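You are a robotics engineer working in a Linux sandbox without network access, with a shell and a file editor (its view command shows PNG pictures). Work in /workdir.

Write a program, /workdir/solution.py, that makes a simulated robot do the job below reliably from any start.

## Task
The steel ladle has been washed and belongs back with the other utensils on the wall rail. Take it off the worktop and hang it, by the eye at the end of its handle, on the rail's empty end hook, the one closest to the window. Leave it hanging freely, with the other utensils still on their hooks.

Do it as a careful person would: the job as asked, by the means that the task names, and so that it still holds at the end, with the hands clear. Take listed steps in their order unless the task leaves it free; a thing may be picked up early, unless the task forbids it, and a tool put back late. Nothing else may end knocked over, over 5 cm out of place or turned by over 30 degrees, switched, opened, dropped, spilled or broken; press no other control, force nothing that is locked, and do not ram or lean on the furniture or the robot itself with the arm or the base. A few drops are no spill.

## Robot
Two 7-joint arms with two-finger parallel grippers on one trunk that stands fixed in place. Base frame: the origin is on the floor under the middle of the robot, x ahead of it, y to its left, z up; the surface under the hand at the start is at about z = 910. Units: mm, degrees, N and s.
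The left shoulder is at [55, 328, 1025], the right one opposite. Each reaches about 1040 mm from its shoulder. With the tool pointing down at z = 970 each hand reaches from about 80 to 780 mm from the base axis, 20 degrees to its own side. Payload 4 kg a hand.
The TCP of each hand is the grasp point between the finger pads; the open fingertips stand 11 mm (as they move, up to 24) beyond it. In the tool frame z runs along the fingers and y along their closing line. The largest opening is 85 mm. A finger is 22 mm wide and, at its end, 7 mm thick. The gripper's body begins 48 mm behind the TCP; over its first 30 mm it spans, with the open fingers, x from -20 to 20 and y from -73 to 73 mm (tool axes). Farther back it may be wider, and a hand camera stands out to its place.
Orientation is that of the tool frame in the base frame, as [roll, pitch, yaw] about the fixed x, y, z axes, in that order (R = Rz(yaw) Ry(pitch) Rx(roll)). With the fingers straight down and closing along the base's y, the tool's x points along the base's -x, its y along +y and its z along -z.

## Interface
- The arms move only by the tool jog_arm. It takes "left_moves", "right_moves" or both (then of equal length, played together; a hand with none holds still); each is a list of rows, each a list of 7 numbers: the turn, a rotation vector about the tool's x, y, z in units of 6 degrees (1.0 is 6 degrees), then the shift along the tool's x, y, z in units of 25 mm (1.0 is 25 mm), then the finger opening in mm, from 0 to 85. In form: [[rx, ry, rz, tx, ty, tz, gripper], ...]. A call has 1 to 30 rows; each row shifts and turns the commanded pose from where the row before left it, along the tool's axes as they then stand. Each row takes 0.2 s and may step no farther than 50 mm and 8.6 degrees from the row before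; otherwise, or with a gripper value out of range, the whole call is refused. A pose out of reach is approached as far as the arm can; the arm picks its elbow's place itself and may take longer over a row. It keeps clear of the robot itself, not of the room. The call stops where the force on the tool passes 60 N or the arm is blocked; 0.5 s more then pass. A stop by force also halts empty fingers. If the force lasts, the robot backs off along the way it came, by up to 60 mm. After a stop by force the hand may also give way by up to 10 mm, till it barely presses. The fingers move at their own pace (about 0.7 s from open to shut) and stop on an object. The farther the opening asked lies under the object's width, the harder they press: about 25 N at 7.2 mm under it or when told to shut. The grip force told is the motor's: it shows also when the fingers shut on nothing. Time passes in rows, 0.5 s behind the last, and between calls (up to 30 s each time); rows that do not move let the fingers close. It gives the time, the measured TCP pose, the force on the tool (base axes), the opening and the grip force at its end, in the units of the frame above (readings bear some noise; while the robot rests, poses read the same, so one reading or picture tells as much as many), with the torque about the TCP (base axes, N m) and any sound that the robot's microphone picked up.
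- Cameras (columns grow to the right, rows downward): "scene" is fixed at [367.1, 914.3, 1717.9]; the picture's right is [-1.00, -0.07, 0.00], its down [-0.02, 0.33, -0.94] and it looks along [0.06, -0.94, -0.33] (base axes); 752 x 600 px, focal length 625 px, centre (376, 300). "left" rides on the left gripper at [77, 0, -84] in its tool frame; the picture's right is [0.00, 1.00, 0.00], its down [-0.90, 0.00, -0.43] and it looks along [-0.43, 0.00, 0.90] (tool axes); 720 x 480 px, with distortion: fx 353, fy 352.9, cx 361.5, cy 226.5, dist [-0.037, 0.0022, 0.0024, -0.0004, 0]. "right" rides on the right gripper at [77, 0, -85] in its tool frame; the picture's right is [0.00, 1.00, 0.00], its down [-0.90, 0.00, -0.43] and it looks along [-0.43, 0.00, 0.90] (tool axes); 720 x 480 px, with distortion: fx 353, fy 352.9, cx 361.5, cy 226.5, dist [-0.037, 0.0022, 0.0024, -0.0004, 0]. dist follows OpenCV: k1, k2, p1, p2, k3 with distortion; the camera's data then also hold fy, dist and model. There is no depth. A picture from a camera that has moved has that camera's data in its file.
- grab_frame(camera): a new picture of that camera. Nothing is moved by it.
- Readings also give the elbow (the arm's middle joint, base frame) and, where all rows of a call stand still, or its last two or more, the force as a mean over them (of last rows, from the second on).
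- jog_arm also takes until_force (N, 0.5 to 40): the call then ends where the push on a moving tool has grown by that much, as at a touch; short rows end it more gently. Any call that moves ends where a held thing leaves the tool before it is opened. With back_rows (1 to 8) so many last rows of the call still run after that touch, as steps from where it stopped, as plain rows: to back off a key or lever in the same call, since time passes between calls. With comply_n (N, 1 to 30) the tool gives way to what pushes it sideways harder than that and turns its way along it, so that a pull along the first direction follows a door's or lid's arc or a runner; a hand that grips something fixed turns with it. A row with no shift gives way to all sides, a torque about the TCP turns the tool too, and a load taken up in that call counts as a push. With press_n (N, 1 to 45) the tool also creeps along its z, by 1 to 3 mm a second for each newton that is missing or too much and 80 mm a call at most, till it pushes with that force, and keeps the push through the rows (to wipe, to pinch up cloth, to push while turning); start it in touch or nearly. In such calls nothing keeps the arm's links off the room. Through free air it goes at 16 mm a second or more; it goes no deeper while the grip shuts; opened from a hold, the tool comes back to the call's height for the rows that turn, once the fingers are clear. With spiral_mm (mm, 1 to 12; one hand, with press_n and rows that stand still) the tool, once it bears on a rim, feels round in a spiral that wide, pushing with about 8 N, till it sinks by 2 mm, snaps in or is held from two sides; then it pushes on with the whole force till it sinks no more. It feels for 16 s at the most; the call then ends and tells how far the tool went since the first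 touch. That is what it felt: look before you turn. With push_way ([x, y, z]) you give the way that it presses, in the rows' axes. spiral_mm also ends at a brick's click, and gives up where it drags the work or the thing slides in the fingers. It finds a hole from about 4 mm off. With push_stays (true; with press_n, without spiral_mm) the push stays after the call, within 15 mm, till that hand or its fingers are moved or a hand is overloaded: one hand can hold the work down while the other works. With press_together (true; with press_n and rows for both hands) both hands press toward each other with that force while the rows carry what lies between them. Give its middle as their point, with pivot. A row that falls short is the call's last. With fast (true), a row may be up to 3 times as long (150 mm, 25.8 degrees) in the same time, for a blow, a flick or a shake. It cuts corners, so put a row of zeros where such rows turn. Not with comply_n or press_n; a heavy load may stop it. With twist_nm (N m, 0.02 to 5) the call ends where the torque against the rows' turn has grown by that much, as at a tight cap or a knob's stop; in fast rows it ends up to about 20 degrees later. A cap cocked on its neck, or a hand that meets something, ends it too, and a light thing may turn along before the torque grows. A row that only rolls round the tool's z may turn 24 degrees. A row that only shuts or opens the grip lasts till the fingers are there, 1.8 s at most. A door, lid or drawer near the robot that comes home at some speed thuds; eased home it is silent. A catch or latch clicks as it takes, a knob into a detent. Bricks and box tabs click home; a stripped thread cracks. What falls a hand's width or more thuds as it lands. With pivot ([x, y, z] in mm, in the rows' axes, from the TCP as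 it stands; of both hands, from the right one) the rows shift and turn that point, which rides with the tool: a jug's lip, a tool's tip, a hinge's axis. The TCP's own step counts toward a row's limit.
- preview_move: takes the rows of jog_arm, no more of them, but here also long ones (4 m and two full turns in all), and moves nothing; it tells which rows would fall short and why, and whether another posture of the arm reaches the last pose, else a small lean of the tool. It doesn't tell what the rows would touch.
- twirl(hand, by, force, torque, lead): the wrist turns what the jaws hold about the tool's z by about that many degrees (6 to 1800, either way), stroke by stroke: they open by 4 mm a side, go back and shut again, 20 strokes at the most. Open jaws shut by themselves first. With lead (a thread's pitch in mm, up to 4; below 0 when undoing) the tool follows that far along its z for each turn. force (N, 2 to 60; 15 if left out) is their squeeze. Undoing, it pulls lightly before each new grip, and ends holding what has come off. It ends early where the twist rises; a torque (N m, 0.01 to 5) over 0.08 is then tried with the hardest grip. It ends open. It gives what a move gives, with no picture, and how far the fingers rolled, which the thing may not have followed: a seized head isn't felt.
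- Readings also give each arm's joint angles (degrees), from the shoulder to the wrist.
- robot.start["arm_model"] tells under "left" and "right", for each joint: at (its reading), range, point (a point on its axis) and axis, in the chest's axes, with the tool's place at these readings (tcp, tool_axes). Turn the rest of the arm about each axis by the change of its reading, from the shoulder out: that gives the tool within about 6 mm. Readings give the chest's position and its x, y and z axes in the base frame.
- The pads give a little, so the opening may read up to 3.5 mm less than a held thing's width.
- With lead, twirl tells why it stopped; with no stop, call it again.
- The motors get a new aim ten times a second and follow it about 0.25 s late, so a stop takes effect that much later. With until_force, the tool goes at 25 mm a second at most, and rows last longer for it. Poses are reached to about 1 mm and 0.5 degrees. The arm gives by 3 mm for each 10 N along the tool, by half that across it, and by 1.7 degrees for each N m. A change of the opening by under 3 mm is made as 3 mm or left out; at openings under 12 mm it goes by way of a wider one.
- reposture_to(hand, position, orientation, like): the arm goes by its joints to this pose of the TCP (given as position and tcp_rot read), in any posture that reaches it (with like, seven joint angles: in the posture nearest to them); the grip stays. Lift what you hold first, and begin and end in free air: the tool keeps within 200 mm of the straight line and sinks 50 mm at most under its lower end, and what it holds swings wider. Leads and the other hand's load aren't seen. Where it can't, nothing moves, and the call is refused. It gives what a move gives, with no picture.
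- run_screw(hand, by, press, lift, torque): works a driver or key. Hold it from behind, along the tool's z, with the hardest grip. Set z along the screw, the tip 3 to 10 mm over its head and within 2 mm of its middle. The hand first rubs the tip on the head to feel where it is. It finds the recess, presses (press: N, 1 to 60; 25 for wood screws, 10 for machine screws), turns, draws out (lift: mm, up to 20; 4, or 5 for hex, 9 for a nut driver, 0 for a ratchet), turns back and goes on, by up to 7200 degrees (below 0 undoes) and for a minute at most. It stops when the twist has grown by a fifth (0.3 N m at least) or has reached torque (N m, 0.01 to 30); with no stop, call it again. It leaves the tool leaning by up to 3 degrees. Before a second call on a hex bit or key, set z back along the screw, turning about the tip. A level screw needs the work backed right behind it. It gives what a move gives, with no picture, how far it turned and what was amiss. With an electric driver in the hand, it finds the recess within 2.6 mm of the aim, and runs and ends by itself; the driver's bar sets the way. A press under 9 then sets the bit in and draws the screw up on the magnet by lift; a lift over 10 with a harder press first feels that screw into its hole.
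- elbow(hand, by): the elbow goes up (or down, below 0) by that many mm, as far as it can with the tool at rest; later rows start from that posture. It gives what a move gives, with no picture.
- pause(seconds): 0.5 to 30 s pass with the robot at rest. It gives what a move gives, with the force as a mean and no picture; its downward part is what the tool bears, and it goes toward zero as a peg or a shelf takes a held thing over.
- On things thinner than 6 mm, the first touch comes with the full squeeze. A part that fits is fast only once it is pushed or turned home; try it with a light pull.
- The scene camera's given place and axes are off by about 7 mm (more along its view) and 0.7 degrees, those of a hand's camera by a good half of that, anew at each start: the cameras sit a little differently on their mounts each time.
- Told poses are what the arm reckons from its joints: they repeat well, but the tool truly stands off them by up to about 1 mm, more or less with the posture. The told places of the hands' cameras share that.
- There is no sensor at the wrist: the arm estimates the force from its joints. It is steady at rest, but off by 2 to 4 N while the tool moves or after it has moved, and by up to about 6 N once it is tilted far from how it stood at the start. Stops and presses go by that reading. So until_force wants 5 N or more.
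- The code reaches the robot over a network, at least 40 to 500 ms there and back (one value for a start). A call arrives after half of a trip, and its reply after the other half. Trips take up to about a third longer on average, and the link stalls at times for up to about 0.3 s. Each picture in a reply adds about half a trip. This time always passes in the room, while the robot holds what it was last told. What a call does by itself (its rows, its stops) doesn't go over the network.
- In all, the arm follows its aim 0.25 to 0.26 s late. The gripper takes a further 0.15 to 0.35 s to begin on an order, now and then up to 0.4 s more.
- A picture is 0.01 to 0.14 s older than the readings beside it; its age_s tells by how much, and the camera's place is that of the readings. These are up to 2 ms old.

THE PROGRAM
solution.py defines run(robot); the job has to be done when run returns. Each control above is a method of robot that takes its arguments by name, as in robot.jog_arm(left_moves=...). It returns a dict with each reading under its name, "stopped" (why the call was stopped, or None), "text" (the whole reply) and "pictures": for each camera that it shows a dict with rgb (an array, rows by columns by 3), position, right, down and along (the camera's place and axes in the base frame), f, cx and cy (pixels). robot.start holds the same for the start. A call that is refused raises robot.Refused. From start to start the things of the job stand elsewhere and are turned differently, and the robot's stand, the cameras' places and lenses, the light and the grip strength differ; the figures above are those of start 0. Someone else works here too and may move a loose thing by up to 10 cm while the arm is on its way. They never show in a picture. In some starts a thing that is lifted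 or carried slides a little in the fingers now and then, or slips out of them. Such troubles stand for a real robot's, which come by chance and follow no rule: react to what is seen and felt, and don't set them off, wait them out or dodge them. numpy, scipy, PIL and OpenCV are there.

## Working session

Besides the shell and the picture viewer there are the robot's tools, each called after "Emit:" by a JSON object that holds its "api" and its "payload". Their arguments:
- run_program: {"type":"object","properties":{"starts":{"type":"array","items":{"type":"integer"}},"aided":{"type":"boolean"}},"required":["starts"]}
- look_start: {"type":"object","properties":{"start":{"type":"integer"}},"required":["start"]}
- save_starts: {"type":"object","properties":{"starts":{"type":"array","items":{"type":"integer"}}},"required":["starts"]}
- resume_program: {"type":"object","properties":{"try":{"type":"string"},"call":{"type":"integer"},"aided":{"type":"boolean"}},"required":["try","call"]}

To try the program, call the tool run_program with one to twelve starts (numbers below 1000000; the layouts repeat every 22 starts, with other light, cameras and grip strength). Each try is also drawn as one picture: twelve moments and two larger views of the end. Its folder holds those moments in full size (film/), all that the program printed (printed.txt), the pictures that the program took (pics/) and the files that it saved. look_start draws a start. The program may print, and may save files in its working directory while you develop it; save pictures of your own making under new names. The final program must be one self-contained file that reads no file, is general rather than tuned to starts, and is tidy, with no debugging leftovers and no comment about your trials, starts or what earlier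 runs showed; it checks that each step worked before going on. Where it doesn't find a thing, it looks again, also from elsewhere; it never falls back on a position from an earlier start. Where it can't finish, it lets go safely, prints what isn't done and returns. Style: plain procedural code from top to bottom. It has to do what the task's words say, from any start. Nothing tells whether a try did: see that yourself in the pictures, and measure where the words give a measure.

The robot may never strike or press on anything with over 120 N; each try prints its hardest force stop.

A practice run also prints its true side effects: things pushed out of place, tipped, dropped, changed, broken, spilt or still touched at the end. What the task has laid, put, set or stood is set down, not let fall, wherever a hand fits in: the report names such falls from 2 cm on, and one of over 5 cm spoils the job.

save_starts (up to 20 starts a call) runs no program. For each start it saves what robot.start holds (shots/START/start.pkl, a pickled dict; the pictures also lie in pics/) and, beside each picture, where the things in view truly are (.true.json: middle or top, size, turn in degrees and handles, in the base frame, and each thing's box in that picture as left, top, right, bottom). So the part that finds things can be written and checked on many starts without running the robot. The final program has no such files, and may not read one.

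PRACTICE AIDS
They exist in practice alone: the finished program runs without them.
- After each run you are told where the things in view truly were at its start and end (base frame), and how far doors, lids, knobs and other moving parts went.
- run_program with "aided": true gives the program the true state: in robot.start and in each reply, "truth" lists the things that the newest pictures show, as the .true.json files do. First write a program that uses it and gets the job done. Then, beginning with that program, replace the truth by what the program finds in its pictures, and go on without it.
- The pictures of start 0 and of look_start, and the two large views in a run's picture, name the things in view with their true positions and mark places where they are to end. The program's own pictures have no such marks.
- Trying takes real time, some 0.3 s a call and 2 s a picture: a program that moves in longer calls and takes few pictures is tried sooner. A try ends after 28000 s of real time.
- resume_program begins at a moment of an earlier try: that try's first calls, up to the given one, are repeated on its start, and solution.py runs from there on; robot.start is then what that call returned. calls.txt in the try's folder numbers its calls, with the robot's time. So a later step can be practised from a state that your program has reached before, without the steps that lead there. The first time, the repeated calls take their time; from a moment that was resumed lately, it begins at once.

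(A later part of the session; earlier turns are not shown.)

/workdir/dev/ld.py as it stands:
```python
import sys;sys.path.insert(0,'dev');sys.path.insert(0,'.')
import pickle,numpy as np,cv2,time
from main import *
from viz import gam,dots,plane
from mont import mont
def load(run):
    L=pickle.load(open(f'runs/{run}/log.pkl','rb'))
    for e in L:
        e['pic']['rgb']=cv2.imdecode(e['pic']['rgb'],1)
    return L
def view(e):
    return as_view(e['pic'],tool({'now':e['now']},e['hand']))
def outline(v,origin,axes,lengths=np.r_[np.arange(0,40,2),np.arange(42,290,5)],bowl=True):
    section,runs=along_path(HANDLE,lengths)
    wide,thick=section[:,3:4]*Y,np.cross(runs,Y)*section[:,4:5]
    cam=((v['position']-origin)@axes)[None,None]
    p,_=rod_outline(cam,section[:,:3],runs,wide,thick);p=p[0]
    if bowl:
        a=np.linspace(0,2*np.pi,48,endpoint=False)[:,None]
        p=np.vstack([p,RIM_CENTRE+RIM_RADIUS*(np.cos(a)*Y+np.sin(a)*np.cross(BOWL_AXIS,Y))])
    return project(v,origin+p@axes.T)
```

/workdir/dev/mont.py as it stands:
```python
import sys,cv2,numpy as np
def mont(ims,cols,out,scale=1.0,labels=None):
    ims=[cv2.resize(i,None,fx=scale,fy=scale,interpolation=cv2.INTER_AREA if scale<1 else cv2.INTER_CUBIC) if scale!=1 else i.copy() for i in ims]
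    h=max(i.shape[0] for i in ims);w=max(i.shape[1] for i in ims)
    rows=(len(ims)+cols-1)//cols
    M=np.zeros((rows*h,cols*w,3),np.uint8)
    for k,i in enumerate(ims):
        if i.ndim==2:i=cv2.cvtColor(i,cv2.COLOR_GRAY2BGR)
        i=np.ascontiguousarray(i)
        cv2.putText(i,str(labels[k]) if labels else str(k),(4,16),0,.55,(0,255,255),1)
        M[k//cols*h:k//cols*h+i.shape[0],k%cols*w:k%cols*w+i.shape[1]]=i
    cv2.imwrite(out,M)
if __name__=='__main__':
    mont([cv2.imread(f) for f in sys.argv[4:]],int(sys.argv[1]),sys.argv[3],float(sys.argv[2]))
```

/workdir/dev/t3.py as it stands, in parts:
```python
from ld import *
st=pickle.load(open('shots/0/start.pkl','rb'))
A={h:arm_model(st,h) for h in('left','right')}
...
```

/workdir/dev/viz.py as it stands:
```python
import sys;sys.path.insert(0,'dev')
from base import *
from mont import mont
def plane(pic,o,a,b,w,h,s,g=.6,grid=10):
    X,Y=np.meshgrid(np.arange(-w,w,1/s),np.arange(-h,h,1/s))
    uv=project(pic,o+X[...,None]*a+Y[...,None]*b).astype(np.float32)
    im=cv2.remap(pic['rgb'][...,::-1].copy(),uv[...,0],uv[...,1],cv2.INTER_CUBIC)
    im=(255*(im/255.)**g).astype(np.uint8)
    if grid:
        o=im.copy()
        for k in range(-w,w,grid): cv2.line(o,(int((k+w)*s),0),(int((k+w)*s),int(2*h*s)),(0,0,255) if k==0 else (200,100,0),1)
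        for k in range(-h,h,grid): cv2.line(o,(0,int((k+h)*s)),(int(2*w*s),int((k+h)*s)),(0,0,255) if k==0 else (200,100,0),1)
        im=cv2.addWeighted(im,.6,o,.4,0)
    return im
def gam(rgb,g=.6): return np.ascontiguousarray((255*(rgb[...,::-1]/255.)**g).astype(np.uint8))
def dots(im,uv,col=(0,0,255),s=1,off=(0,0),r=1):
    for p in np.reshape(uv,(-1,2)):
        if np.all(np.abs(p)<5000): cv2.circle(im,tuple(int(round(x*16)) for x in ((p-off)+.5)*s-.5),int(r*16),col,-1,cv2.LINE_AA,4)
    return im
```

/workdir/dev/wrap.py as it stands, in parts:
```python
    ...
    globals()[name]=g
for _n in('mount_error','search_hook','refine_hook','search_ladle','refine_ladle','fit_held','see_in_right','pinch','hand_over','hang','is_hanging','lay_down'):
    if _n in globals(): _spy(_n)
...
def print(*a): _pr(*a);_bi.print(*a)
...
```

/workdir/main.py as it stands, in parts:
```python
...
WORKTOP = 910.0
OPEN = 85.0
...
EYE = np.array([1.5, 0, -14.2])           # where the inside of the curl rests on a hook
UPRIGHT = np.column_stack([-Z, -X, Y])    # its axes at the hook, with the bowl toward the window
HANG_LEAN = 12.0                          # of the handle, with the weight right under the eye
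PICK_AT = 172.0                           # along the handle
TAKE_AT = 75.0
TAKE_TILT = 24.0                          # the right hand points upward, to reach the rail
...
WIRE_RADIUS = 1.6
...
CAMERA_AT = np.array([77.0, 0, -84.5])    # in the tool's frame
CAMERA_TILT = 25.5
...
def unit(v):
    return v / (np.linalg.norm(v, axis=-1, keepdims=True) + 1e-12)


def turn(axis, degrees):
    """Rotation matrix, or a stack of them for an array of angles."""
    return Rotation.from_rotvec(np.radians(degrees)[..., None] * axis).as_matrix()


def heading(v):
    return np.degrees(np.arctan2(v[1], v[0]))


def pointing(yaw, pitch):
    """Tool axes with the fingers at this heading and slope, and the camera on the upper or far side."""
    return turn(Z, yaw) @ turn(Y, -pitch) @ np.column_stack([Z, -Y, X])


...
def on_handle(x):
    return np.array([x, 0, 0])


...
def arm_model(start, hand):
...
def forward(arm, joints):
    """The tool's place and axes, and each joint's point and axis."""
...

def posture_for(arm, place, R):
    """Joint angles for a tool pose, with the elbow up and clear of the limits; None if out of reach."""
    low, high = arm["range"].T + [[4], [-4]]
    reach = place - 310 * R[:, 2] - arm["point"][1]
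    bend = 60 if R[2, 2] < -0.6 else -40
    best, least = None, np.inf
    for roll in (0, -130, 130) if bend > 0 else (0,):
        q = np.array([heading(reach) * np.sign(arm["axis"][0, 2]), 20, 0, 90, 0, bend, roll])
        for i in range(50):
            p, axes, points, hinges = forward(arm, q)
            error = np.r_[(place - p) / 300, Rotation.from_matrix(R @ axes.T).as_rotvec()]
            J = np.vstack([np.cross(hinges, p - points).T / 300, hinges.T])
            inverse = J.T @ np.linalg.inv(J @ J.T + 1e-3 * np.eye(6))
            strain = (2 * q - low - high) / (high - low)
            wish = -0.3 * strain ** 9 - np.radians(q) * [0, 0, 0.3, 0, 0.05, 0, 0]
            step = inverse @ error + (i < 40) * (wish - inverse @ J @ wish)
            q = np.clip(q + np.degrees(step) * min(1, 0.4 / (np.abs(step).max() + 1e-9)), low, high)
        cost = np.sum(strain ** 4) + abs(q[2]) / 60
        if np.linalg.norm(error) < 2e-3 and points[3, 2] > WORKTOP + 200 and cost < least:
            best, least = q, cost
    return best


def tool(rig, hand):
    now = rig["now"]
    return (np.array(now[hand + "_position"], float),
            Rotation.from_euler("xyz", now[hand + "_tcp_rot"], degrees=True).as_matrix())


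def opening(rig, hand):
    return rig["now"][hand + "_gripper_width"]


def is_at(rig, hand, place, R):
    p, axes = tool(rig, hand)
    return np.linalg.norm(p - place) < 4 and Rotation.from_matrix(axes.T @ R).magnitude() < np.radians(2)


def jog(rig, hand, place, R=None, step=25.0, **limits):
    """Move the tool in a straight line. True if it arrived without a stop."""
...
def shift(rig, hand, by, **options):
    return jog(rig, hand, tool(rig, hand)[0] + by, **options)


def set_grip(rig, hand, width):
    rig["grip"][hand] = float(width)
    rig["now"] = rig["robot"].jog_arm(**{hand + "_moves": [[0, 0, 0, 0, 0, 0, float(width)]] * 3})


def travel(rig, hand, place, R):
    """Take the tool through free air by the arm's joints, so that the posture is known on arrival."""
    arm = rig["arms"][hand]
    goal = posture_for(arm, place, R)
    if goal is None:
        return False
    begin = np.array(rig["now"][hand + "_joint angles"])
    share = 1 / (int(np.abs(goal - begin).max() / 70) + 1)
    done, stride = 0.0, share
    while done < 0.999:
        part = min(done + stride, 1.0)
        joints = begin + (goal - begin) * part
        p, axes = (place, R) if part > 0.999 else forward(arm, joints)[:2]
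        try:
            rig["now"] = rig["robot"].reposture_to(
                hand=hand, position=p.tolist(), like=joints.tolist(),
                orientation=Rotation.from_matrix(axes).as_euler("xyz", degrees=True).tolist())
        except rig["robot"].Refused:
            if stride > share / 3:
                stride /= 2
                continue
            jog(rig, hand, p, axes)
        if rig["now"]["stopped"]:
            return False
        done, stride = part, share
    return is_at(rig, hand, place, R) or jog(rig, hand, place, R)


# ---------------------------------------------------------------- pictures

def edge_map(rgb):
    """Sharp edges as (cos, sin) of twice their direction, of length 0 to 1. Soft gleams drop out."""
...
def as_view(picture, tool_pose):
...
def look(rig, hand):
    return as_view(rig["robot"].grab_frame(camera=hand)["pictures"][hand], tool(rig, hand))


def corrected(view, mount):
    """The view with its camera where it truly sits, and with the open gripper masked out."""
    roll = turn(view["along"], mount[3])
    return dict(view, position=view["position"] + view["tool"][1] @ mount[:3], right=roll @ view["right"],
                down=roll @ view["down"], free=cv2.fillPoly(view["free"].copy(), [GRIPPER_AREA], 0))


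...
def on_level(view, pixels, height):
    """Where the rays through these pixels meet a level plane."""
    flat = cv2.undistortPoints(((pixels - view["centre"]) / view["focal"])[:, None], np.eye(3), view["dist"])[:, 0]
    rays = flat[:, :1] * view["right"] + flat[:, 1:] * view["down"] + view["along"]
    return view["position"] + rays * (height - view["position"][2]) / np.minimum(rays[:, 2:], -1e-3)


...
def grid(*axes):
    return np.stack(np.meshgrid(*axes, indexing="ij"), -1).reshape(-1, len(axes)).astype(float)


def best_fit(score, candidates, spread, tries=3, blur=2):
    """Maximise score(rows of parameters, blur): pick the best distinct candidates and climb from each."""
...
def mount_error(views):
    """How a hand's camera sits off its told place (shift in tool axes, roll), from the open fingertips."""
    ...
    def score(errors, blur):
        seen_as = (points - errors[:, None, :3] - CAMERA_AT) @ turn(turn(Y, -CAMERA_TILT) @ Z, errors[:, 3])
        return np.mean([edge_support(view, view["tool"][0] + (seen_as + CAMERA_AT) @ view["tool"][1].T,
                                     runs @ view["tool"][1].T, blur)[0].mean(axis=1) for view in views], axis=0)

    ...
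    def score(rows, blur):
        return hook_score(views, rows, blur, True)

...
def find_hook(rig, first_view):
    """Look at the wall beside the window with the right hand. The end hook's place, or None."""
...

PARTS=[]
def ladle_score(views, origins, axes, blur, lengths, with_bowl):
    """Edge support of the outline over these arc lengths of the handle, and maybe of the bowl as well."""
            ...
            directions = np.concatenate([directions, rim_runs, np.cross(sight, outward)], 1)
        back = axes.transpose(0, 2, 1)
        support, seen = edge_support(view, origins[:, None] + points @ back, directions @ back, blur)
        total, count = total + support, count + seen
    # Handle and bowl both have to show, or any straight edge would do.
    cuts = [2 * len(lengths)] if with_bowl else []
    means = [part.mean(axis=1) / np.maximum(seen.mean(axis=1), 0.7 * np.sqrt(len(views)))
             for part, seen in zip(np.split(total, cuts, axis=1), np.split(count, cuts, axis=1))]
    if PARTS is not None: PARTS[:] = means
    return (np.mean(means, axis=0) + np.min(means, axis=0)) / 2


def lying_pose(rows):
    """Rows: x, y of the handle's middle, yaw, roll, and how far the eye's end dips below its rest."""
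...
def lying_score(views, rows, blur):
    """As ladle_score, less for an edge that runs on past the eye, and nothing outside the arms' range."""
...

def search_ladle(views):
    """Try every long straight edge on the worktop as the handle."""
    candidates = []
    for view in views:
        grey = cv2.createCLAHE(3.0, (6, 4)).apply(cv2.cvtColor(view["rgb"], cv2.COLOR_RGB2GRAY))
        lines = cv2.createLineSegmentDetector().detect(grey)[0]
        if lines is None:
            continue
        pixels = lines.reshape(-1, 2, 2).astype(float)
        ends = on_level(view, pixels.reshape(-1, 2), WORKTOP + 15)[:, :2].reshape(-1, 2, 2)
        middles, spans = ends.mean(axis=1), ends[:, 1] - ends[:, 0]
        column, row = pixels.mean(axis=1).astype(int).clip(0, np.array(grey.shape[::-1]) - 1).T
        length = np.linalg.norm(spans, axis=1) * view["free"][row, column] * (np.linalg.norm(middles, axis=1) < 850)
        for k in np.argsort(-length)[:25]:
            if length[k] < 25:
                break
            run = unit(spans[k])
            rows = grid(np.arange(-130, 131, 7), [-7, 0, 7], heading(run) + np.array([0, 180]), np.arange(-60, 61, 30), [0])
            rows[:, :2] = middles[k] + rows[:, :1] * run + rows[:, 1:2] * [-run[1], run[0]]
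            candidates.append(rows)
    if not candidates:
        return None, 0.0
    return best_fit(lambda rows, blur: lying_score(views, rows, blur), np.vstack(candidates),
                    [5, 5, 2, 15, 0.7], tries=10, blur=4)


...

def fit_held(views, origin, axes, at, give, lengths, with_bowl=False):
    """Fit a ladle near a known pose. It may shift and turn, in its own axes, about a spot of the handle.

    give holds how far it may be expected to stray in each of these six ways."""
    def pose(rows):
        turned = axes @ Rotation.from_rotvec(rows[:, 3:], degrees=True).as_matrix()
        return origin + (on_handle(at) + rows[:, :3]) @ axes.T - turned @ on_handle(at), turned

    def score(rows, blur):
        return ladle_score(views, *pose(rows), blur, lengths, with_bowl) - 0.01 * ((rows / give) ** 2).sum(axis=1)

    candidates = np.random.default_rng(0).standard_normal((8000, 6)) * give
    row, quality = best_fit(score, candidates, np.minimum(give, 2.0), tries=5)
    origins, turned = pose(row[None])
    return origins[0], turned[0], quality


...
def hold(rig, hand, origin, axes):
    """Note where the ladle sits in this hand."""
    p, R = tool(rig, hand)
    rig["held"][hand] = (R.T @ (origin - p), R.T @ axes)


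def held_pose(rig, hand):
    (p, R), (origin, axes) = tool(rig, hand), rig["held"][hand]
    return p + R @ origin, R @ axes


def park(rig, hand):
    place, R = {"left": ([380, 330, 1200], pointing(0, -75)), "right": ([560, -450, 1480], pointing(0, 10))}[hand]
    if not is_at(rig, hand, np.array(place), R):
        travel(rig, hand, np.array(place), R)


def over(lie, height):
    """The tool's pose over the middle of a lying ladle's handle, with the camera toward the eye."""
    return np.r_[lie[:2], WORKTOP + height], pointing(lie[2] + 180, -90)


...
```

```bash
cd /workdir && python3 - <<'E'
s=open('main.py').read()
s=s.replace("PARTS=[]\n","").replace("    if PARTS is not None: PARTS[:] = means\n","")
s=s.replace("TAKE_AT = 75.0","TAKE_AT = 80.0")
a=s.index('def posture_for(');b=s.index('def tool(')
s=s[:a]+'''def solve(arm, joints, place, R, ease):
    """Joint angles for a tool pose, from these on, or None. With ease, elbow up and clear of the limits."""
    low, high = arm["range"].T + [[4], [-4]]
    for i in range(50):
        p, axes, points, hinges = forward(arm, joints)
        error = np.r_[(place - p) / 300, Rotation.from_matrix(R @ axes.T).as_rotvec()]
        J = np.vstack([np.cross(hinges, p - points).T / 300, hinges.T])
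        inverse = J.T @ np.linalg.inv(J @ J.T + 1e-3 * np.eye(6))
        wish = -0.3 * strain(arm, joints) ** 9 - np.radians(joints) * [0, 0, 0.3, 0, 0.05, 0, 0]
        step = inverse @ error + (ease and i < 40) * (wish - inverse @ J @ wish)
        joints = np.clip(joints + np.degrees(step) * min(1, 0.4 / (np.abs(step).max() + 1e-9)), low, high)
    return joints if np.linalg.norm(error) < 2e-3 and points[3, 2] > WORKTOP + 200 else None


def strain(arm, joints):
    """Each joint's place in its range, from -1 to 1."""
    low, high = arm["range"].T
    return (2 * joints - low - high) / (high - low - 8)


def posture_for(arm, place, R):
    """The most relaxed joint angles for a tool pose; None if it is out of reach."""
    base = heading(place - 310 * R[:, 2] - arm["point"][1]) * np.sign(arm["axis"][0, 2])
    wrists = [(60, 0), (60, -130), (60, 130)] if R[2, 2] < -0.4 else [(-40, 0)]
    found = [solve(arm, np.array([base, 20, 0, 90, 0, bend, roll]), place, R, True) for bend, roll in wrists]
    return min((joints for joints in found if joints is not None), default=None,
               key=lambda joints: np.sum(strain(arm, joints) ** 4) + abs(joints[2]) / 60)


'''+s[b:]
a=s.index('def travel(');b=s.index('# ---------------------------------------------------------------- pictures')
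s=s[:a]+'''def travel(rig, hand, place, R):
    """Take the tool through free air by the arm's joints, in stages that keep it near the straight line."""
    arm = rig["arms"][hand]
    goal = posture_for(arm, place, R)
    if goal is None:
        return False
    begin, first_place = np.array(rig["now"][hand + "_joint angles"]), tool(rig, hand)[0]
    share = 1 / (int(np.abs((goal - begin) / [60, 60, 60, 60, 60, 50, 90]).max()) + 1)
    done, stride = 0.0, share
    while done < 0.999:
        part = min(done + stride, 1.0)
        joints = begin + (goal - begin) * part
        straight = solve(arm, joints, first_place + (place - first_place) * part, forward(arm, joints)[1], False)
        if straight is not None and np.abs(straight - joints).max() < 35:
            joints = straight
        p, axes = (place, R) if part > 0.999 else forward(arm, joints)[:2]
        try:
            rig["now"] = rig["robot"].reposture_to(hand=hand, position=p.tolist(), orientation=angles_of(axes),
                                                   like=joints.tolist())
        except rig["robot"].Refused:
            if stride > share / 3:
                stride /= 2
                continue
            jog(rig, hand, p, axes)
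        if rig["now"]["stopped"]:
            return False
        done, stride = part, share
    return is_at(rig, hand, place, R) or jog(rig, hand, place, R)


'''+s[b:]
s=s.replace('''def pointing(yaw, pitch):''','''def angles_of(R):
    """Roll, pitch and yaw; also right where the pitch is 90 degrees."""
    yaw = heading(R[:, 0])
    rest = turn(Z, -yaw) @ R
    return [heading([rest[1, 1], -rest[1, 2]]), heading([rest[0, 0], -rest[2, 0]]), yaw]


def pointing(yaw, pitch):''').replace("    return np.degrees(np.arctan2(v[1], v[0]))","    return float(np.degrees(np.arctan2(v[1], v[0])))")
a=s.index('def search_ladle(');b=s.index('def fit_held(')
s=s[:a]+'''def search_ladle(view, expected=None):
    """Try every long straight edge on the worktop as the handle. The best lying pose and its score."""
    candidates = [] if expected is None else [expected + grid([-5, 0, 5], [-5, 0, 5], [-2, 0, 2], [-15, 0, 15], [0])]
    grey = cv2.createCLAHE(3.0, (6, 4)).apply(cv2.cvtColor(view["rgb"], cv2.COLOR_RGB2GRAY))
    lines = cv2.createLineSegmentDetector().detect(grey)[0]
    if lines is None:
        return None, 0.0
    pixels = lines.reshape(-1, 2, 2).astype(float)
    ends = on_level(view, pixels.reshape(-1, 2), WORKTOP + 15)[:, :2].reshape(-1, 2, 2)
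    middles, spans = ends.mean(axis=1), ends[:, 1] - ends[:, 0]
    column, row = pixels.mean(axis=1).astype(int).clip(0, np.array(grey.shape[::-1]) - 1).T
    length = np.linalg.norm(spans, axis=1) * view["free"][row, column] * (np.linalg.norm(middles, axis=1) < 850)
    for k in np.argsort(-length)[:25]:
        run = unit(spans[k])
        rows = grid(np.arange(-130, 131, 7), [-7, 0, 7], heading(run) + np.array([0, 180]), np.arange(-90, 91, 30), [0])
        rows[:, :2] = middles[k] + rows[:, :1] * run + rows[:, 1:2] * [-run[1], run[0]]
        candidates.append(rows)
    return best_fit(lambda rows, blur: lying_score([view], rows, blur), np.vstack(candidates),
                    [5, 5, 2, 15, 0.7], tries=12, blur=4)


def same_place(lie, other):
    return np.linalg.norm(lie[:2] - other[:2]) < 20 and abs((lie[2] - other[2] + 180) % 360 - 180) < 10


def survey(rig, spot, aside=0.0):
    """Look down at this spot of the worktop with the left hand, and search for the ladle."""
    target = np.array([spot[0], spot[1], WORKTOP])
    yaw = heading(target - rig["arms"]["left"]["point"][1])
    for pitch in (-72, -60, -48):
        R = pointing(yaw, pitch)
        camera = target - R @ turn(Y, 10 - CAMERA_TILT) @ Z * 380 + R[:, 1] * aside
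        if travel(rig, "left", camera - R @ CAMERA_AT, R):
            return search_ladle(corrected(look(rig, "left"), rig["mount"]["left"]))
    return None, 0.0


def find_ladle(rig):
    """The lying ladle's pose, once it is plain to see or two views agree on it; else None."""
    for spot in [rig["last seen"], [370, -60], [370, -240], [350, 160], [540, -150], [540, 150], [260, -100]]:
        lie, quality = (None, 0.0) if spot is None else survey(rig, spot)
        for aside in (45, -45, 0):
            if quality > 0.42:
                return lie
            if quality < 0.24:
                break
            earlier = lie
            lie, quality = survey(rig, earlier, aside)
            if quality > 0.3 and same_place(lie, earlier):
                return lie
    return None


'''+s[b:]
a=s.index('def over(')
s=s[:a]+'''def over(lie):
    """The tool's pose over the middle of a lying ladle's handle, with the camera toward the eye."""
    return np.r_[lie[:2], WORKTOP + 125], pointing(lie[2] + 180, -90)


def at_neck(lie, lean):
    """The spot of the handle to pinch, and tool axes that lean about the handle as a roll does."""
    origins, axes = lying_pose(lie[None])
    return origins[0] + axes[0] @ on_handle(PICK_AT), turn(turn(Z, lie[2]) @ X, lean) @ over(lie)[1]


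def tip_gap(rig, hand):
    """How far the lower fingertip is over the worktop, at narrow openings."""
    p, R = tool(rig, hand)
    return p[2] + 23 * R[2, 2] - (opening(rig, hand) / 2 + 7) * abs(R[2, 1]) - WORKTOP


def pinch(rig, hand, lie, lean):
    """Close the fingers on the neck of the lying ladle's handle. If that fails, draw back."""
    neck, R = at_neck(lie, lean)
    rig["grip"][hand] = 28.0
    if not travel(rig, hand, neck - 110 * R[:, 2], R):
        return False
    set_grip(rig, hand, 28)
    # The fingertips feel for the worktop. A touch higher up means that they have landed on something.
    down = jog(rig, hand, neck - 33 * R[:, 2], step=5, until_force=8)
    if down and not jog(rig, hand, neck - 7 * R[:, 2], step=1.2, until_force=6):
        down = tip_gap(rig, hand) < 4
        shift(rig, hand, -2.5 * R[:, 2])
    if down:
        set_grip(rig, hand, 0)
    if down and 1.5 < opening(rig, hand) < 17:
        hold(rig, hand, *(stack[0] for stack in lying_pose(lie[None])))
        return True
    release(rig, hand, 28)
    return False


def release(rig, hand, width):
    """Open the fingers by the worktop and draw them back."""
    set_grip(rig, hand, width)
    rig["held"][hand] = None
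    shift(rig, hand, -45 * tool(rig, hand)[1][:, 2], step=8)
    rig["grip"][hand] = OPEN
    shift(rig, hand, Z * 70)


def pick_up(rig, lie):
    """Lift the ladle by its handle's edges with the left hand. True if that is done.

    A ladle that lies on its side is only rolled face up, and one beyond the left hand's reach is only
    lifted by the right hand, to be laid nearer."""
    rig["last seen"] = lie
    hand = "right" if posture_for(rig["arms"]["left"], *over(lie)) is None else "left"
    if hand == "right":
        park(rig, "left")
    if not travel(rig, hand, *over(lie)):
        return False
    lie, quality = search_ladle(corrected(look(rig, hand), rig["mount"][hand]), lie)
    if quality < 0.22 or not same_place(lie, rig["last seen"]):
        return False
    roll = lie[3] if abs(lie[3]) > 17 else 0.0
    leaning = [at_neck(lie, roll * share) for share in (0.5, -0.5)]
    rolling = 0 < abs(roll) < 70 and all(posture_for(rig["arms"][hand], neck - back * R[:, 2], R) is not None
                                         for neck, R in leaning for back in (10, 110))
    if not pinch(rig, hand, lie, rolling * roll / 2):
        return False
    if rolling and opening(rig, hand) > 8:
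        (neck, R), (_, rolled) = leaning
        jog(rig, hand, neck + rolled @ R.T @ (tool(rig, hand)[0] - neck) + Z, rolled, step=3, until_force=10)
        release(rig, hand, 24)
        return False
    shift(rig, hand, Z * 110, step=15)
    if opening(rig, hand) < 8:
        # The handle has turned its faces to the pads.
        roll = np.copysign(90, lie[3]) + rolling * roll / 2
    origin, axes = held_pose(rig, hand)
    hold(rig, hand, origin, axes @ turn(X, roll - lie[3]))
    return hand == "left" and roll == 0


def lay_down(rig, hand):
    """Put what the hand holds on the middle of the worktop, as nearly face up as the grip allows."""
    origin, axes = rig["held"][hand]
    inward = -1 if hand == "left" else 1
    poses = [turn(Z, yaw) @ turn(Y, 4) @ turn(X, roll) @ axes.T
             for roll in sorted(np.arange(-180.0, 180, 5), key=abs) for yaw in (180, 0)]
    spot = np.array([425, 60, WORKTOP + 130])
    for R in poses:
        place = spot - R @ (origin + axes @ on_handle(150))
        if R[2, 2] < -0.48 and R[1, 2] * inward > -0.3 and posture_for(rig["arms"][hand], place, R) is not None:
            break
    if not (travel(rig, hand, place, R) or travel(rig, hand, place, R)):
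        return
    if opening(rig, hand) > 1.5:
        jog(rig, hand, place - Z * 100, step=5, until_force=8)
        for _ in range(3):
            if not jog(rig, hand, place - Z * 130, step=1.2, until_force=6) and tip_gap(rig, hand) < 5:
                break
        shift(rig, hand, Z * (2.5 + 6 * abs(R[2, 1])))
        rig["last seen"] = spot
    release(rig, hand, opening(rig, hand) + 14)


def clear_hands(rig):
    """Lay down what is still held, and get the right hand out of the way."""
    if rig["held"]["right"]:
        lay_down(rig, "right")
    park(rig, "right")
    if rig["held"]["left"]:
        lay_down(rig, "left")
    for hand in ("left", "right"):
        if opening(rig, hand) < OPEN - 5 and not rig["held"][hand]:
            set_grip(rig, hand, OPEN)


def see_in_right(rig, give, other_views=()):
    """Measure where the ladle sits in the right hand. False if its eye isn't to be seen there."""
    views = [corrected(look(rig, "right"), rig["mount"]["right"]), *other_views]
    origin, axes, quality = fit_held(views, *held_pose(rig, "right"), TAKE_AT, give, np.arange(1, 80, 2.0))
    seen = quality > 0.25 and 1.5 < opening(rig, "right") < 7
    if seen:
        hold(rig, "right", origin, axes)
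    return seen


def hand_over(rig):
    """Stand the ladle up in the left hand and pass it to the right one. True if that has it."""
    for place, pitch in (([430, 50, 1130], -90), ([570, 35, 1220], 0)):
        if not travel(rig, "left", np.array(place), pointing(-42, pitch)) or opening(rig, "left") < 8:
            return False
    origin, axes = held_pose(rig, "left")
    views = []
    for yaw in (68, 48):
        R = pointing(yaw, TAKE_TILT)
        if travel(rig, "right", origin + axes @ on_handle(TAKE_AT) - 115 * R[:, 2], R):
            views.append(corrected(look(rig, "right"), rig["mount"]["right"]))
    if not views:
        return False
    lengths = np.r_[np.arange(2, 40, 3.0), np.arange(42, 170, 6)]
    origin, axes, quality = fit_held(views, origin, axes, PICK_AT, np.array([10, 1, 3, 5, 12, 1.0]), lengths)
    if quality < 0.25:
        return False
    hold(rig, "left", origin, axes)
    R = axes @ UPRIGHT.T @ pointing(0, TAKE_TILT)
    place = origin + axes @ on_handle(TAKE_AT) - 5 * R[:, 2]
    rig["grip"]["right"] = 45.0
    taken = jog(rig, "right", place - 50 * R[:, 2], R) and jog(rig, "right", place, step=5, until_force=8)
    if taken:
        set_grip(rig, "right", 0)
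        hold(rig, "right", origin, axes)
        taken = see_in_right(rig, np.array([6, 2, 1.5, 2, 2, 3.0]))
    if not taken:
        rig["held"]["right"] = None
        set_grip(rig, "right", 45)
        shift(rig, "right", -100 * R[:, 2])
        return False
    set_grip(rig, "left", 50)
    rig["held"]["left"] = None
    away = -tool(rig, "left")[1][:, 2]
    shift(rig, "left", away * 50)
    rig["grip"]["left"] = OPEN
    shift(rig, "left", away * 30 + Z * 140)
    face_view = corrected(look(rig, "left"), rig["mount"]["left"])
    taken = see_in_right(rig, np.array([8, 4, 1.5, 2, 2, 4.0]), [face_view])
    park(rig, "left")
    return taken


def eye_at(rig, place):
    """The right tool's pose that has the ladle's eye at this place, leaning as it hangs and a bit forward."""
    origin, axes = rig["held"]["right"]
    R = turn(Y, 4) @ turn(X, -HANG_LEAN) @ UPRIGHT @ axes.T
    return place - R @ (origin + axes @ EYE), R


def eye_place(rig):
    origin, axes = held_pose(rig, "right")
    return origin + axes @ EYE


def hang(rig, hook):
    """Lower the eye over the hook's tip into its U and let go. True if it was left resting there."""
    rest = hook + Z * (WIRE_RADIUS + 0.5)
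    entry = rest + Z * 28
    on_the_way = np.array([620, -260, 1380]), pointing(15, TAKE_TILT)
    if not (travel(rig, "right", *on_the_way) and travel(rig, "right", *eye_at(rig, entry - X * 70))):
        return False
    # The U is hardly longer than the eye is wide. So the eye goes on till the hook's shank stops it
    # or swivels it between the pads, and comes down along the shank.
    for beyond in (13, 19, 25):
        if not see_in_right(rig, np.array([8, 0.7, 0.7, 0.7, 0.7, 1.0])):
            break
        origin, axes = rig["held"]["right"]
        if -origin @ axes[:, 0] < 56:
            break  # The fingers have slid too near the eye to pass under the hook.
        jog(rig, "right", *eye_at(rig, entry - X * 45))
        if jog(rig, "right", *eye_at(rig, entry - X * 10), step=3, until_force=6):
            jog(rig, "right", *eye_at(rig, entry + X * beyond), step=1.5, until_force=6)
            print("   push", np.round(eye_place(rig) - rest, 1), rig["now"]["stopped"] is not None)
            look(rig, "right")
            shift(rig, "right", -X * 1.5)
            below = tool(rig, "right")[0] + np.r_[-1.5, (rest - eye_place(rig))[1:] - [0, 10]]
            resting = not any([jog(rig, "right", below, step=1.2, until_force=5) for _ in range(2)])
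            print("   eye", np.round(eye_place(rig) - rest, 1))
            look(rig, "right")
            if resting and -7 < (eye_place(rig) - rest)[2] < 9:
                set_grip(rig, "right", 50)
                rig["held"]["right"] = None
                shift(rig, "right", -X * 70, step=10)
                return True
            shift(rig, "right", Z * (entry - eye_place(rig))[2], step=5)
        jog(rig, "right", *eye_at(rig, entry - X * 70), step=10)
    travel(rig, "right", *on_the_way)
    return False


def is_hanging(rig, hook):
    """Look from near and from afar whether the ladle hangs with its eye in the hook's U."""
    set_grip(rig, "right", OPEN)
    views = []
    for offset in ([-110, 0, -110], [-210, 70, -150]):
        if travel(rig, "right", hook + offset, pointing(0, TAKE_TILT)):
            views.append(corrected(look(rig, "right"), rig["mount"]["right"]))
    if not views:
        return False
    rest, axes = hook + Z * WIRE_RADIUS, turn(X, -HANG_LEAN) @ UPRIGHT
    lengths = np.r_[np.arange(2, 40, 3.0), np.arange(42, 280, 8)]
    origin, axes, quality = fit_held(views, rest - axes @ EYE, axes, 0, np.array([3, 3, 3, 6, 3, 3.0]), lengths)
    return quality > 0.22 and np.linalg.norm(origin + axes @ EYE - rest) < 10


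def run(robot):
    hands = ("left", "right")
    rig = {"robot": robot, "now": robot.start, "grip": dict.fromkeys(hands, OPEN), "held": dict.fromkeys(hands),
           "arms": {hand: arm_model(robot.start, hand) for hand in hands}, "mount": {}, "last seen": None}
    first = {hand: as_view(robot.start["pictures"][hand], tool(rig, hand)) for hand in hands}
    rig["mount"]["left"] = mount_error([first["left"]])
    hook = find_hook(rig, first["right"])
    park(rig, "right")
    if hook is None:
        print("Not done: the end hook wasn't found, so the ladle was left where it lay.")
        return
    for _ in range(8):
        lie = find_ladle(rig)
        if lie is None:
            break
        if pick_up(rig, lie) and hand_over(rig) and hang(rig, hook) and is_hanging(rig, hook):
            print("Done: the ladle hangs on the end hook.")
            return
        clear_hands(rig)
    print("Not done: the ladle doesn't hang on the end hook.")
'''
open('main.py','w').write(s)
w=open('dev/wrap.py').read()
w=w.replace("'pinch',","'pinch','pick_up','find_ladle',")
open('dev/wrap.py','w').write(w)
E
cat > dev/t11.py <<'E'
from ld import *
rng=np.random.default_rng(0)
for R in list(Rotation.random(200).as_matrix())+[pointing(-42,0),pointing(30,-90),pointing(0,1e-9),pointing(100,180)]:
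    assert np.allclose(Rotation.from_euler('xyz',angles_of(R),degrees=True).as_matrix(),R,atol=1e-7)
st=pickle.load(open('shots/0/start.pkl','rb'))
# dry run of travel: follow the joint pieces
class Fake:
    class Refused(Exception):pass
    def reposture_to(s,hand,position,orientation,like):
        q0=np.array(rig['now'][hand+'_joint angles']);q=np.array(like)
        s.P+=[forward(rig['arms'][hand],q0+(q-q0)*t)[0] for t in np.linspace(0,1,11)];s.Q.append(np.round(q).astype(int).tolist())
        return dict(rig['now'],**{hand+'_joint angles':like,hand+'_position':position,hand+'_tcp_rot':orientation,'stopped':None})
f=Fake()
rig={'robot':f,'now':st,'arms':{h:arm_model(st,h) for h in('left','right')},'grip':{}}
def T(h,p,R):
    f.P=[];f.Q=[];t=time.time();ok=travel(rig,h,np.array(p,float),R)
    P=np.array(f.P) if f.P else np.zeros((1,3));print(h,np.round(p),ok,P.min(0).round(),P.max(0).round(),f.Q,round(time.time()-t,2))
T('right',[570,-430,1480],pointing(0,24));T('right',[560,-450,1480],pointing(0,10))
T('left',[330,-10,1185],pointing(-50,-72));T('left',*over(np.array([329,-74,2,0,0])));T('left',[430,50,1130],pointing(-42,-90));T('left',[570,35,1220],pointing(-42,0))
T('right',[530,-65,1275],pointing(68,24));T('right',[500,-45,1275],pointing(48,24))
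T('left',[510,88,1360],pointing(-42,0));T('left',[380,330,1200],pointing(0,-75))
T('right',[620,-260,1380],pointing(15,24))
for H in([792,-430],[892,-430],[892,-480]):T('right',[H[0]+10,H[1],1505],turn(Y,4)@turn(X,-12)@pointing(0,24))
T('right',[620,-260,1380],pointing(15,24))
for hand,axes in(('right',(UPRIGHT.T@pointing(0,24)).T),('left',np.diag([-1,1,-1.])),('left',np.diag([-1,1,-1.])@turn(X,90)),('left',np.diag([-1,1,-1.])@turn(X,-90)),('right',np.diag([-1,1,-1.])@turn(X,90)),('right',np.diag([-1,1,-1.])@turn(X,-90)),('right',np.diag([-1,1,-1.])),('left',np.diag([-1,1,-1.])@turn(X,50))):
    origin=np.array([0,0,12])-axes@on_handle(80 if abs(axes[0,0])<.99 else 172)
    inward = -1 if hand == "left" else 1
    poses = [(roll,yaw,turn(Z, yaw) @ turn(Y, 4) @ turn(X, roll) @ axes.T) for roll in sorted(np.arange(-180.0, 180, 5), key=abs) for yaw in (180, 0)]
    spot = np.array([425, 60, WORKTOP + 130])
    for roll,yaw,R in poses:
        place = spot - R @ (origin + axes @ on_handle(150))
        if R[2, 2] < -0.48 and R[1, 2] * inward > -0.3 and posture_for(rig["arms"][hand], place, R) is not None: break
    print('lay',roll,yaw,R[:,2].round(2),np.round(posture_for(rig['arms'][hand],place-Z*120,R)));T(hand,place,R)
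    T(hand,*(([560,-450,1480],pointing(0,10)) if hand=='right' else ([380,330,1200],pointing(0,-75))))
E
python3 dev/t11.py
```

```text
right [ 570 -430 1480] True [ 374. -443. 1130.] [ 570. -335. 1483.] [[-75, -33, -48, 95, -12, 62, -114], [-62, -33, -41, 113, 6, 9, -79], [-24, -7, 0, 114, 31, -47, -33]] 0.04
right [ 560 -450 1480] True [ 560. -450. 1479.] [ 570. -424. 1481.] [[-32, -12, 0, 104, 69, -34, -71]] 0.02
left [ 330  -10 1185] True [ 330.  -10. 1129.] [ 374.  335. 1185.] [[-53, -14, -54, 95, -14, 83, -104], [2, -5, -32, 91, -4, 77, -60], [52, 4, 0, 80, 1, 78, -2]] 0.04
left [ 329.  -74. 1035.] True [ 329.  -74. 1035.] [ 331.  -10. 1185.] [[54, 13, -1, 80, 1, 78, 60], [56, 25, -1, 76, 0, 79, 121]] 0.04
left [ 430   50 1130] True [ 329.  -74. 1035.] [ 430.   50. 1130.] [[46, 22, -1, 73, 0, 86, 63], [37, 21, 0, 65, 0, 94, 5]] 0.04
left [ 570   35 1220] True [ 430.   35. 1130.] [ 653.   63. 1220.] [[42, 5, -1, 90, 18, 57, -18], [23, 13, 0, 105, 22, -2, -14], [17, 9, -1, 125, 33, -49, -23]] 0.03
right [ 530  -65 1275] True [ 530. -450. 1275.] [ 575.  -65. 1480.] [[-24, -2, 3, 113, 72, -72, -62], [-2, 26, -3, 119, 59, -96, -32]] 0.02
right [ 500  -45 1275] True [ 500.  -65. 1275.] [ 530.  -43. 1284.] [[15, 16, -2, 136, 29, -90, -13]] 0.02
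left [ 510   88 1360] True [ 510.   35. 1220.] [ 570.   88. 1360.] [[9, -11, 0, 115, 69, -36, -65]] 0.02
left [ 380  330 1200] True [ 380.   88. 1200.] [ 599.  330. 1374.] [[6, -11, 0, 107, 46, 5, -43], [5, -17, -28, 101, 34, 63, -51], [0, -9, 0, 89, 0, 86, 0]] 0.05
right [ 620 -260 1380] True [ 500. -260. 1275.] [ 620.  -45. 1380.] [[-1, 5, 0, 122, 16, -63, -14]] 0.01
right [ 802 -430 1505] True [ 620. -430. 1380.] [ 802. -260. 1505.] [[-16, 22, 0, 71, 42, -30, -32]] 0.02
right [ 902 -430 1505] True [ 802. -431. 1505.] [ 902. -430. 1507.] [[-12, 37, 2, 45, 54, -22, -47]] 0.02
right [ 902 -480 1505] True [ 902. -480. 1505.] [ 902. -430. 1506.] [[-16, 40, 4, 41, 62, -25, -59]] 0.02
right [ 620 -260 1380] True [ 620. -480. 1380.] [ 902. -260. 1505.] [[-15, 20, 3, 86, 44, -51, -41], [-1, 5, 0, 122, 16, -63, -14]] 0.02
lay 35.0 180 [ 0.44  0.75 -0.49] [ 25.  32.  -3. 128.  41. -44. -83.]
right [ 490.   51. 1051.] True [ 490. -319.  998.] [ 665.   51. 1380.] [[9, 8, 1, 122, -26, -32, 11], [19, 12, 1, 121, -69, 0, 37], [28, 15, 2, 121, -112, 31, 62]] 0.05
right [ 560 -450 1480] True [ 490. -467. 1043.] [ 648.   51. 1480.] [[13, 9, 1, 117, -66, 15, 29], [-2, 2, 1, 112, -21, -2, -5], [-17, -5, 1, 108, 24, -18, -38], [-32, -12, 0, 104, 69, -34, -71]] 0.04
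lay 0.0 180 [ 0.07 -0.   -1.  ] [ 40.  22.   0. 102.   3.  53. -42.]
left [ 402.   60. 1050.] True [ 380.   60. 1050.] [ 426.  330. 1200.] [[40, 16, 0, 87, 3, 74, -41]] 0.03
left [ 380  330 1200] True [ 380.   60. 1050.] [ 426.  330. 1200.] [[0, -9, 0, 89, 0, 86, 0]] 0.03
lay 30.0 0 [-0.03 -0.87 -0.5 ] [  -4.   38.   -3.  116.  -71.   63. -125.]
left [ 447.   70. 1044.] True [ 380.   70. 1044.] [ 447.  330. 1200.] [[-4, 8, 2, 93, -32, 86, -71], [-2, 23, -1, 109, -65, 73, -145]] 0.04
left [ 380  330 1200] True [ 380.   70. 1044.] [ 447.  330. 1200.] [[-4, 8, 2, 93, -32, 86, -71], [0, -9, 0, 89, 0, 86, 0]] 0.04
lay -30.0 180 [ 0.03 -0.87 -0.5 ] [ -3.  33.  -2. 128. -80.  60.  73.]
left [ 403.   70. 1044.] True [ 380.   70. 1044.] [ 403.  330. 1200.] [[-5, 5, 2, 97, -33, 86, 25], [-3, 16, -2, 121, -69, 68, 47]] 0.04
left [ 380  330 1200] True [ 380.   70. 1044.] [ 403.  330. 1200.] [[-5, 5, 2, 97, -33, 86, 25], [0, -9, 0, 89, 0, 86, 0]] 0.04
lay 30.0 180 [ 0.03  0.87 -0.5 ] [ 17.  34.  -1. 125. -97.  54.  71.]
right [ 403.   50. 1044.] True [ 403. -490. 1004.] [ 635.   50. 1480.] [[-16, -2, -1, 108, 19, -4, -33], [1, 8, -1, 113, -31, 25, 4], [17, 18, -2, 118, -81, 54, 42]] 0.05
right [ 560 -450 1480] True [ 403. -490. 1004.] [ 635.   50. 1480.] [[1, 8, -1, 113, -31, 25, 4], [-16, -2, -1, 108, 19, -4, -33], [-32, -12, 0, 104, 69, -34, -71]] 0.03
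lay -30.0 0 [-0.03  0.87 -0.5 ] [  13.   39.   -4.  113.  -85.   56. -128.]
right [ 447.   50. 1044.] True [ 447. -504. 1004.] [ 653.   50. 1480.] [[-16, 1, 0, 105, 21, -2, -98], [-1, 13, -1, 105, -26, 29, -124], [15, 25, -1, 106, -74, 61, -151]] 0.05
right [ 560 -450 1480] True [ 447. -504. 1004.] [ 653.   50. 1480.] [[-1, 13, -1, 105, -26, 29, -124], [-16, 1, 0, 105, 21, -2, -98], [-32, -12, 0, 104, 69, -34, -71]] 0.03
lay 0.0 180 [ 0.07 -0.   -1.  ] [ 51.  32.   0.  85.   3.  61. -52.]
right [ 402.   60. 1050.] True [ 402. -453. 1050.] [ 687.   60. 1480.] [[-4, 1, 0, 92, 47, 4, -64], [44, -5, -7, 102, 43, 57, -90], [51, 27, 0, 70, 3, 80, -51]] 0.05
right [ 560 -450 1480] True [ 402. -453. 1050.] [ 687.   60. 1480.] [[44, -5, -7, 102, 43, 57, -90], [-4, 1, 0, 92, 47, 4, -64], [-32, -12, 0, 104, 69, -34, -71]] 0.03
lay 0.0 0 [-0.04 -0.77 -0.64] [   2.   32.   -2.  113.  -64.   58. -138.]
left [ 447.   69. 1046.] True [ 380.   69. 1046.] [ 447.  330. 1200.] [[1, 5, 3, 94, -28, 82, -77], [5, 20, 3, 105, -56, 70, -157]] 0.04
left [ 380  330 1200] True [ 380.   69. 1046.] [ 447.  330. 1200.] [[1, 5, 3, 94, -28, 82, -77], [0, -9, 0, 89, 0, 86, 0]] 0.04
```

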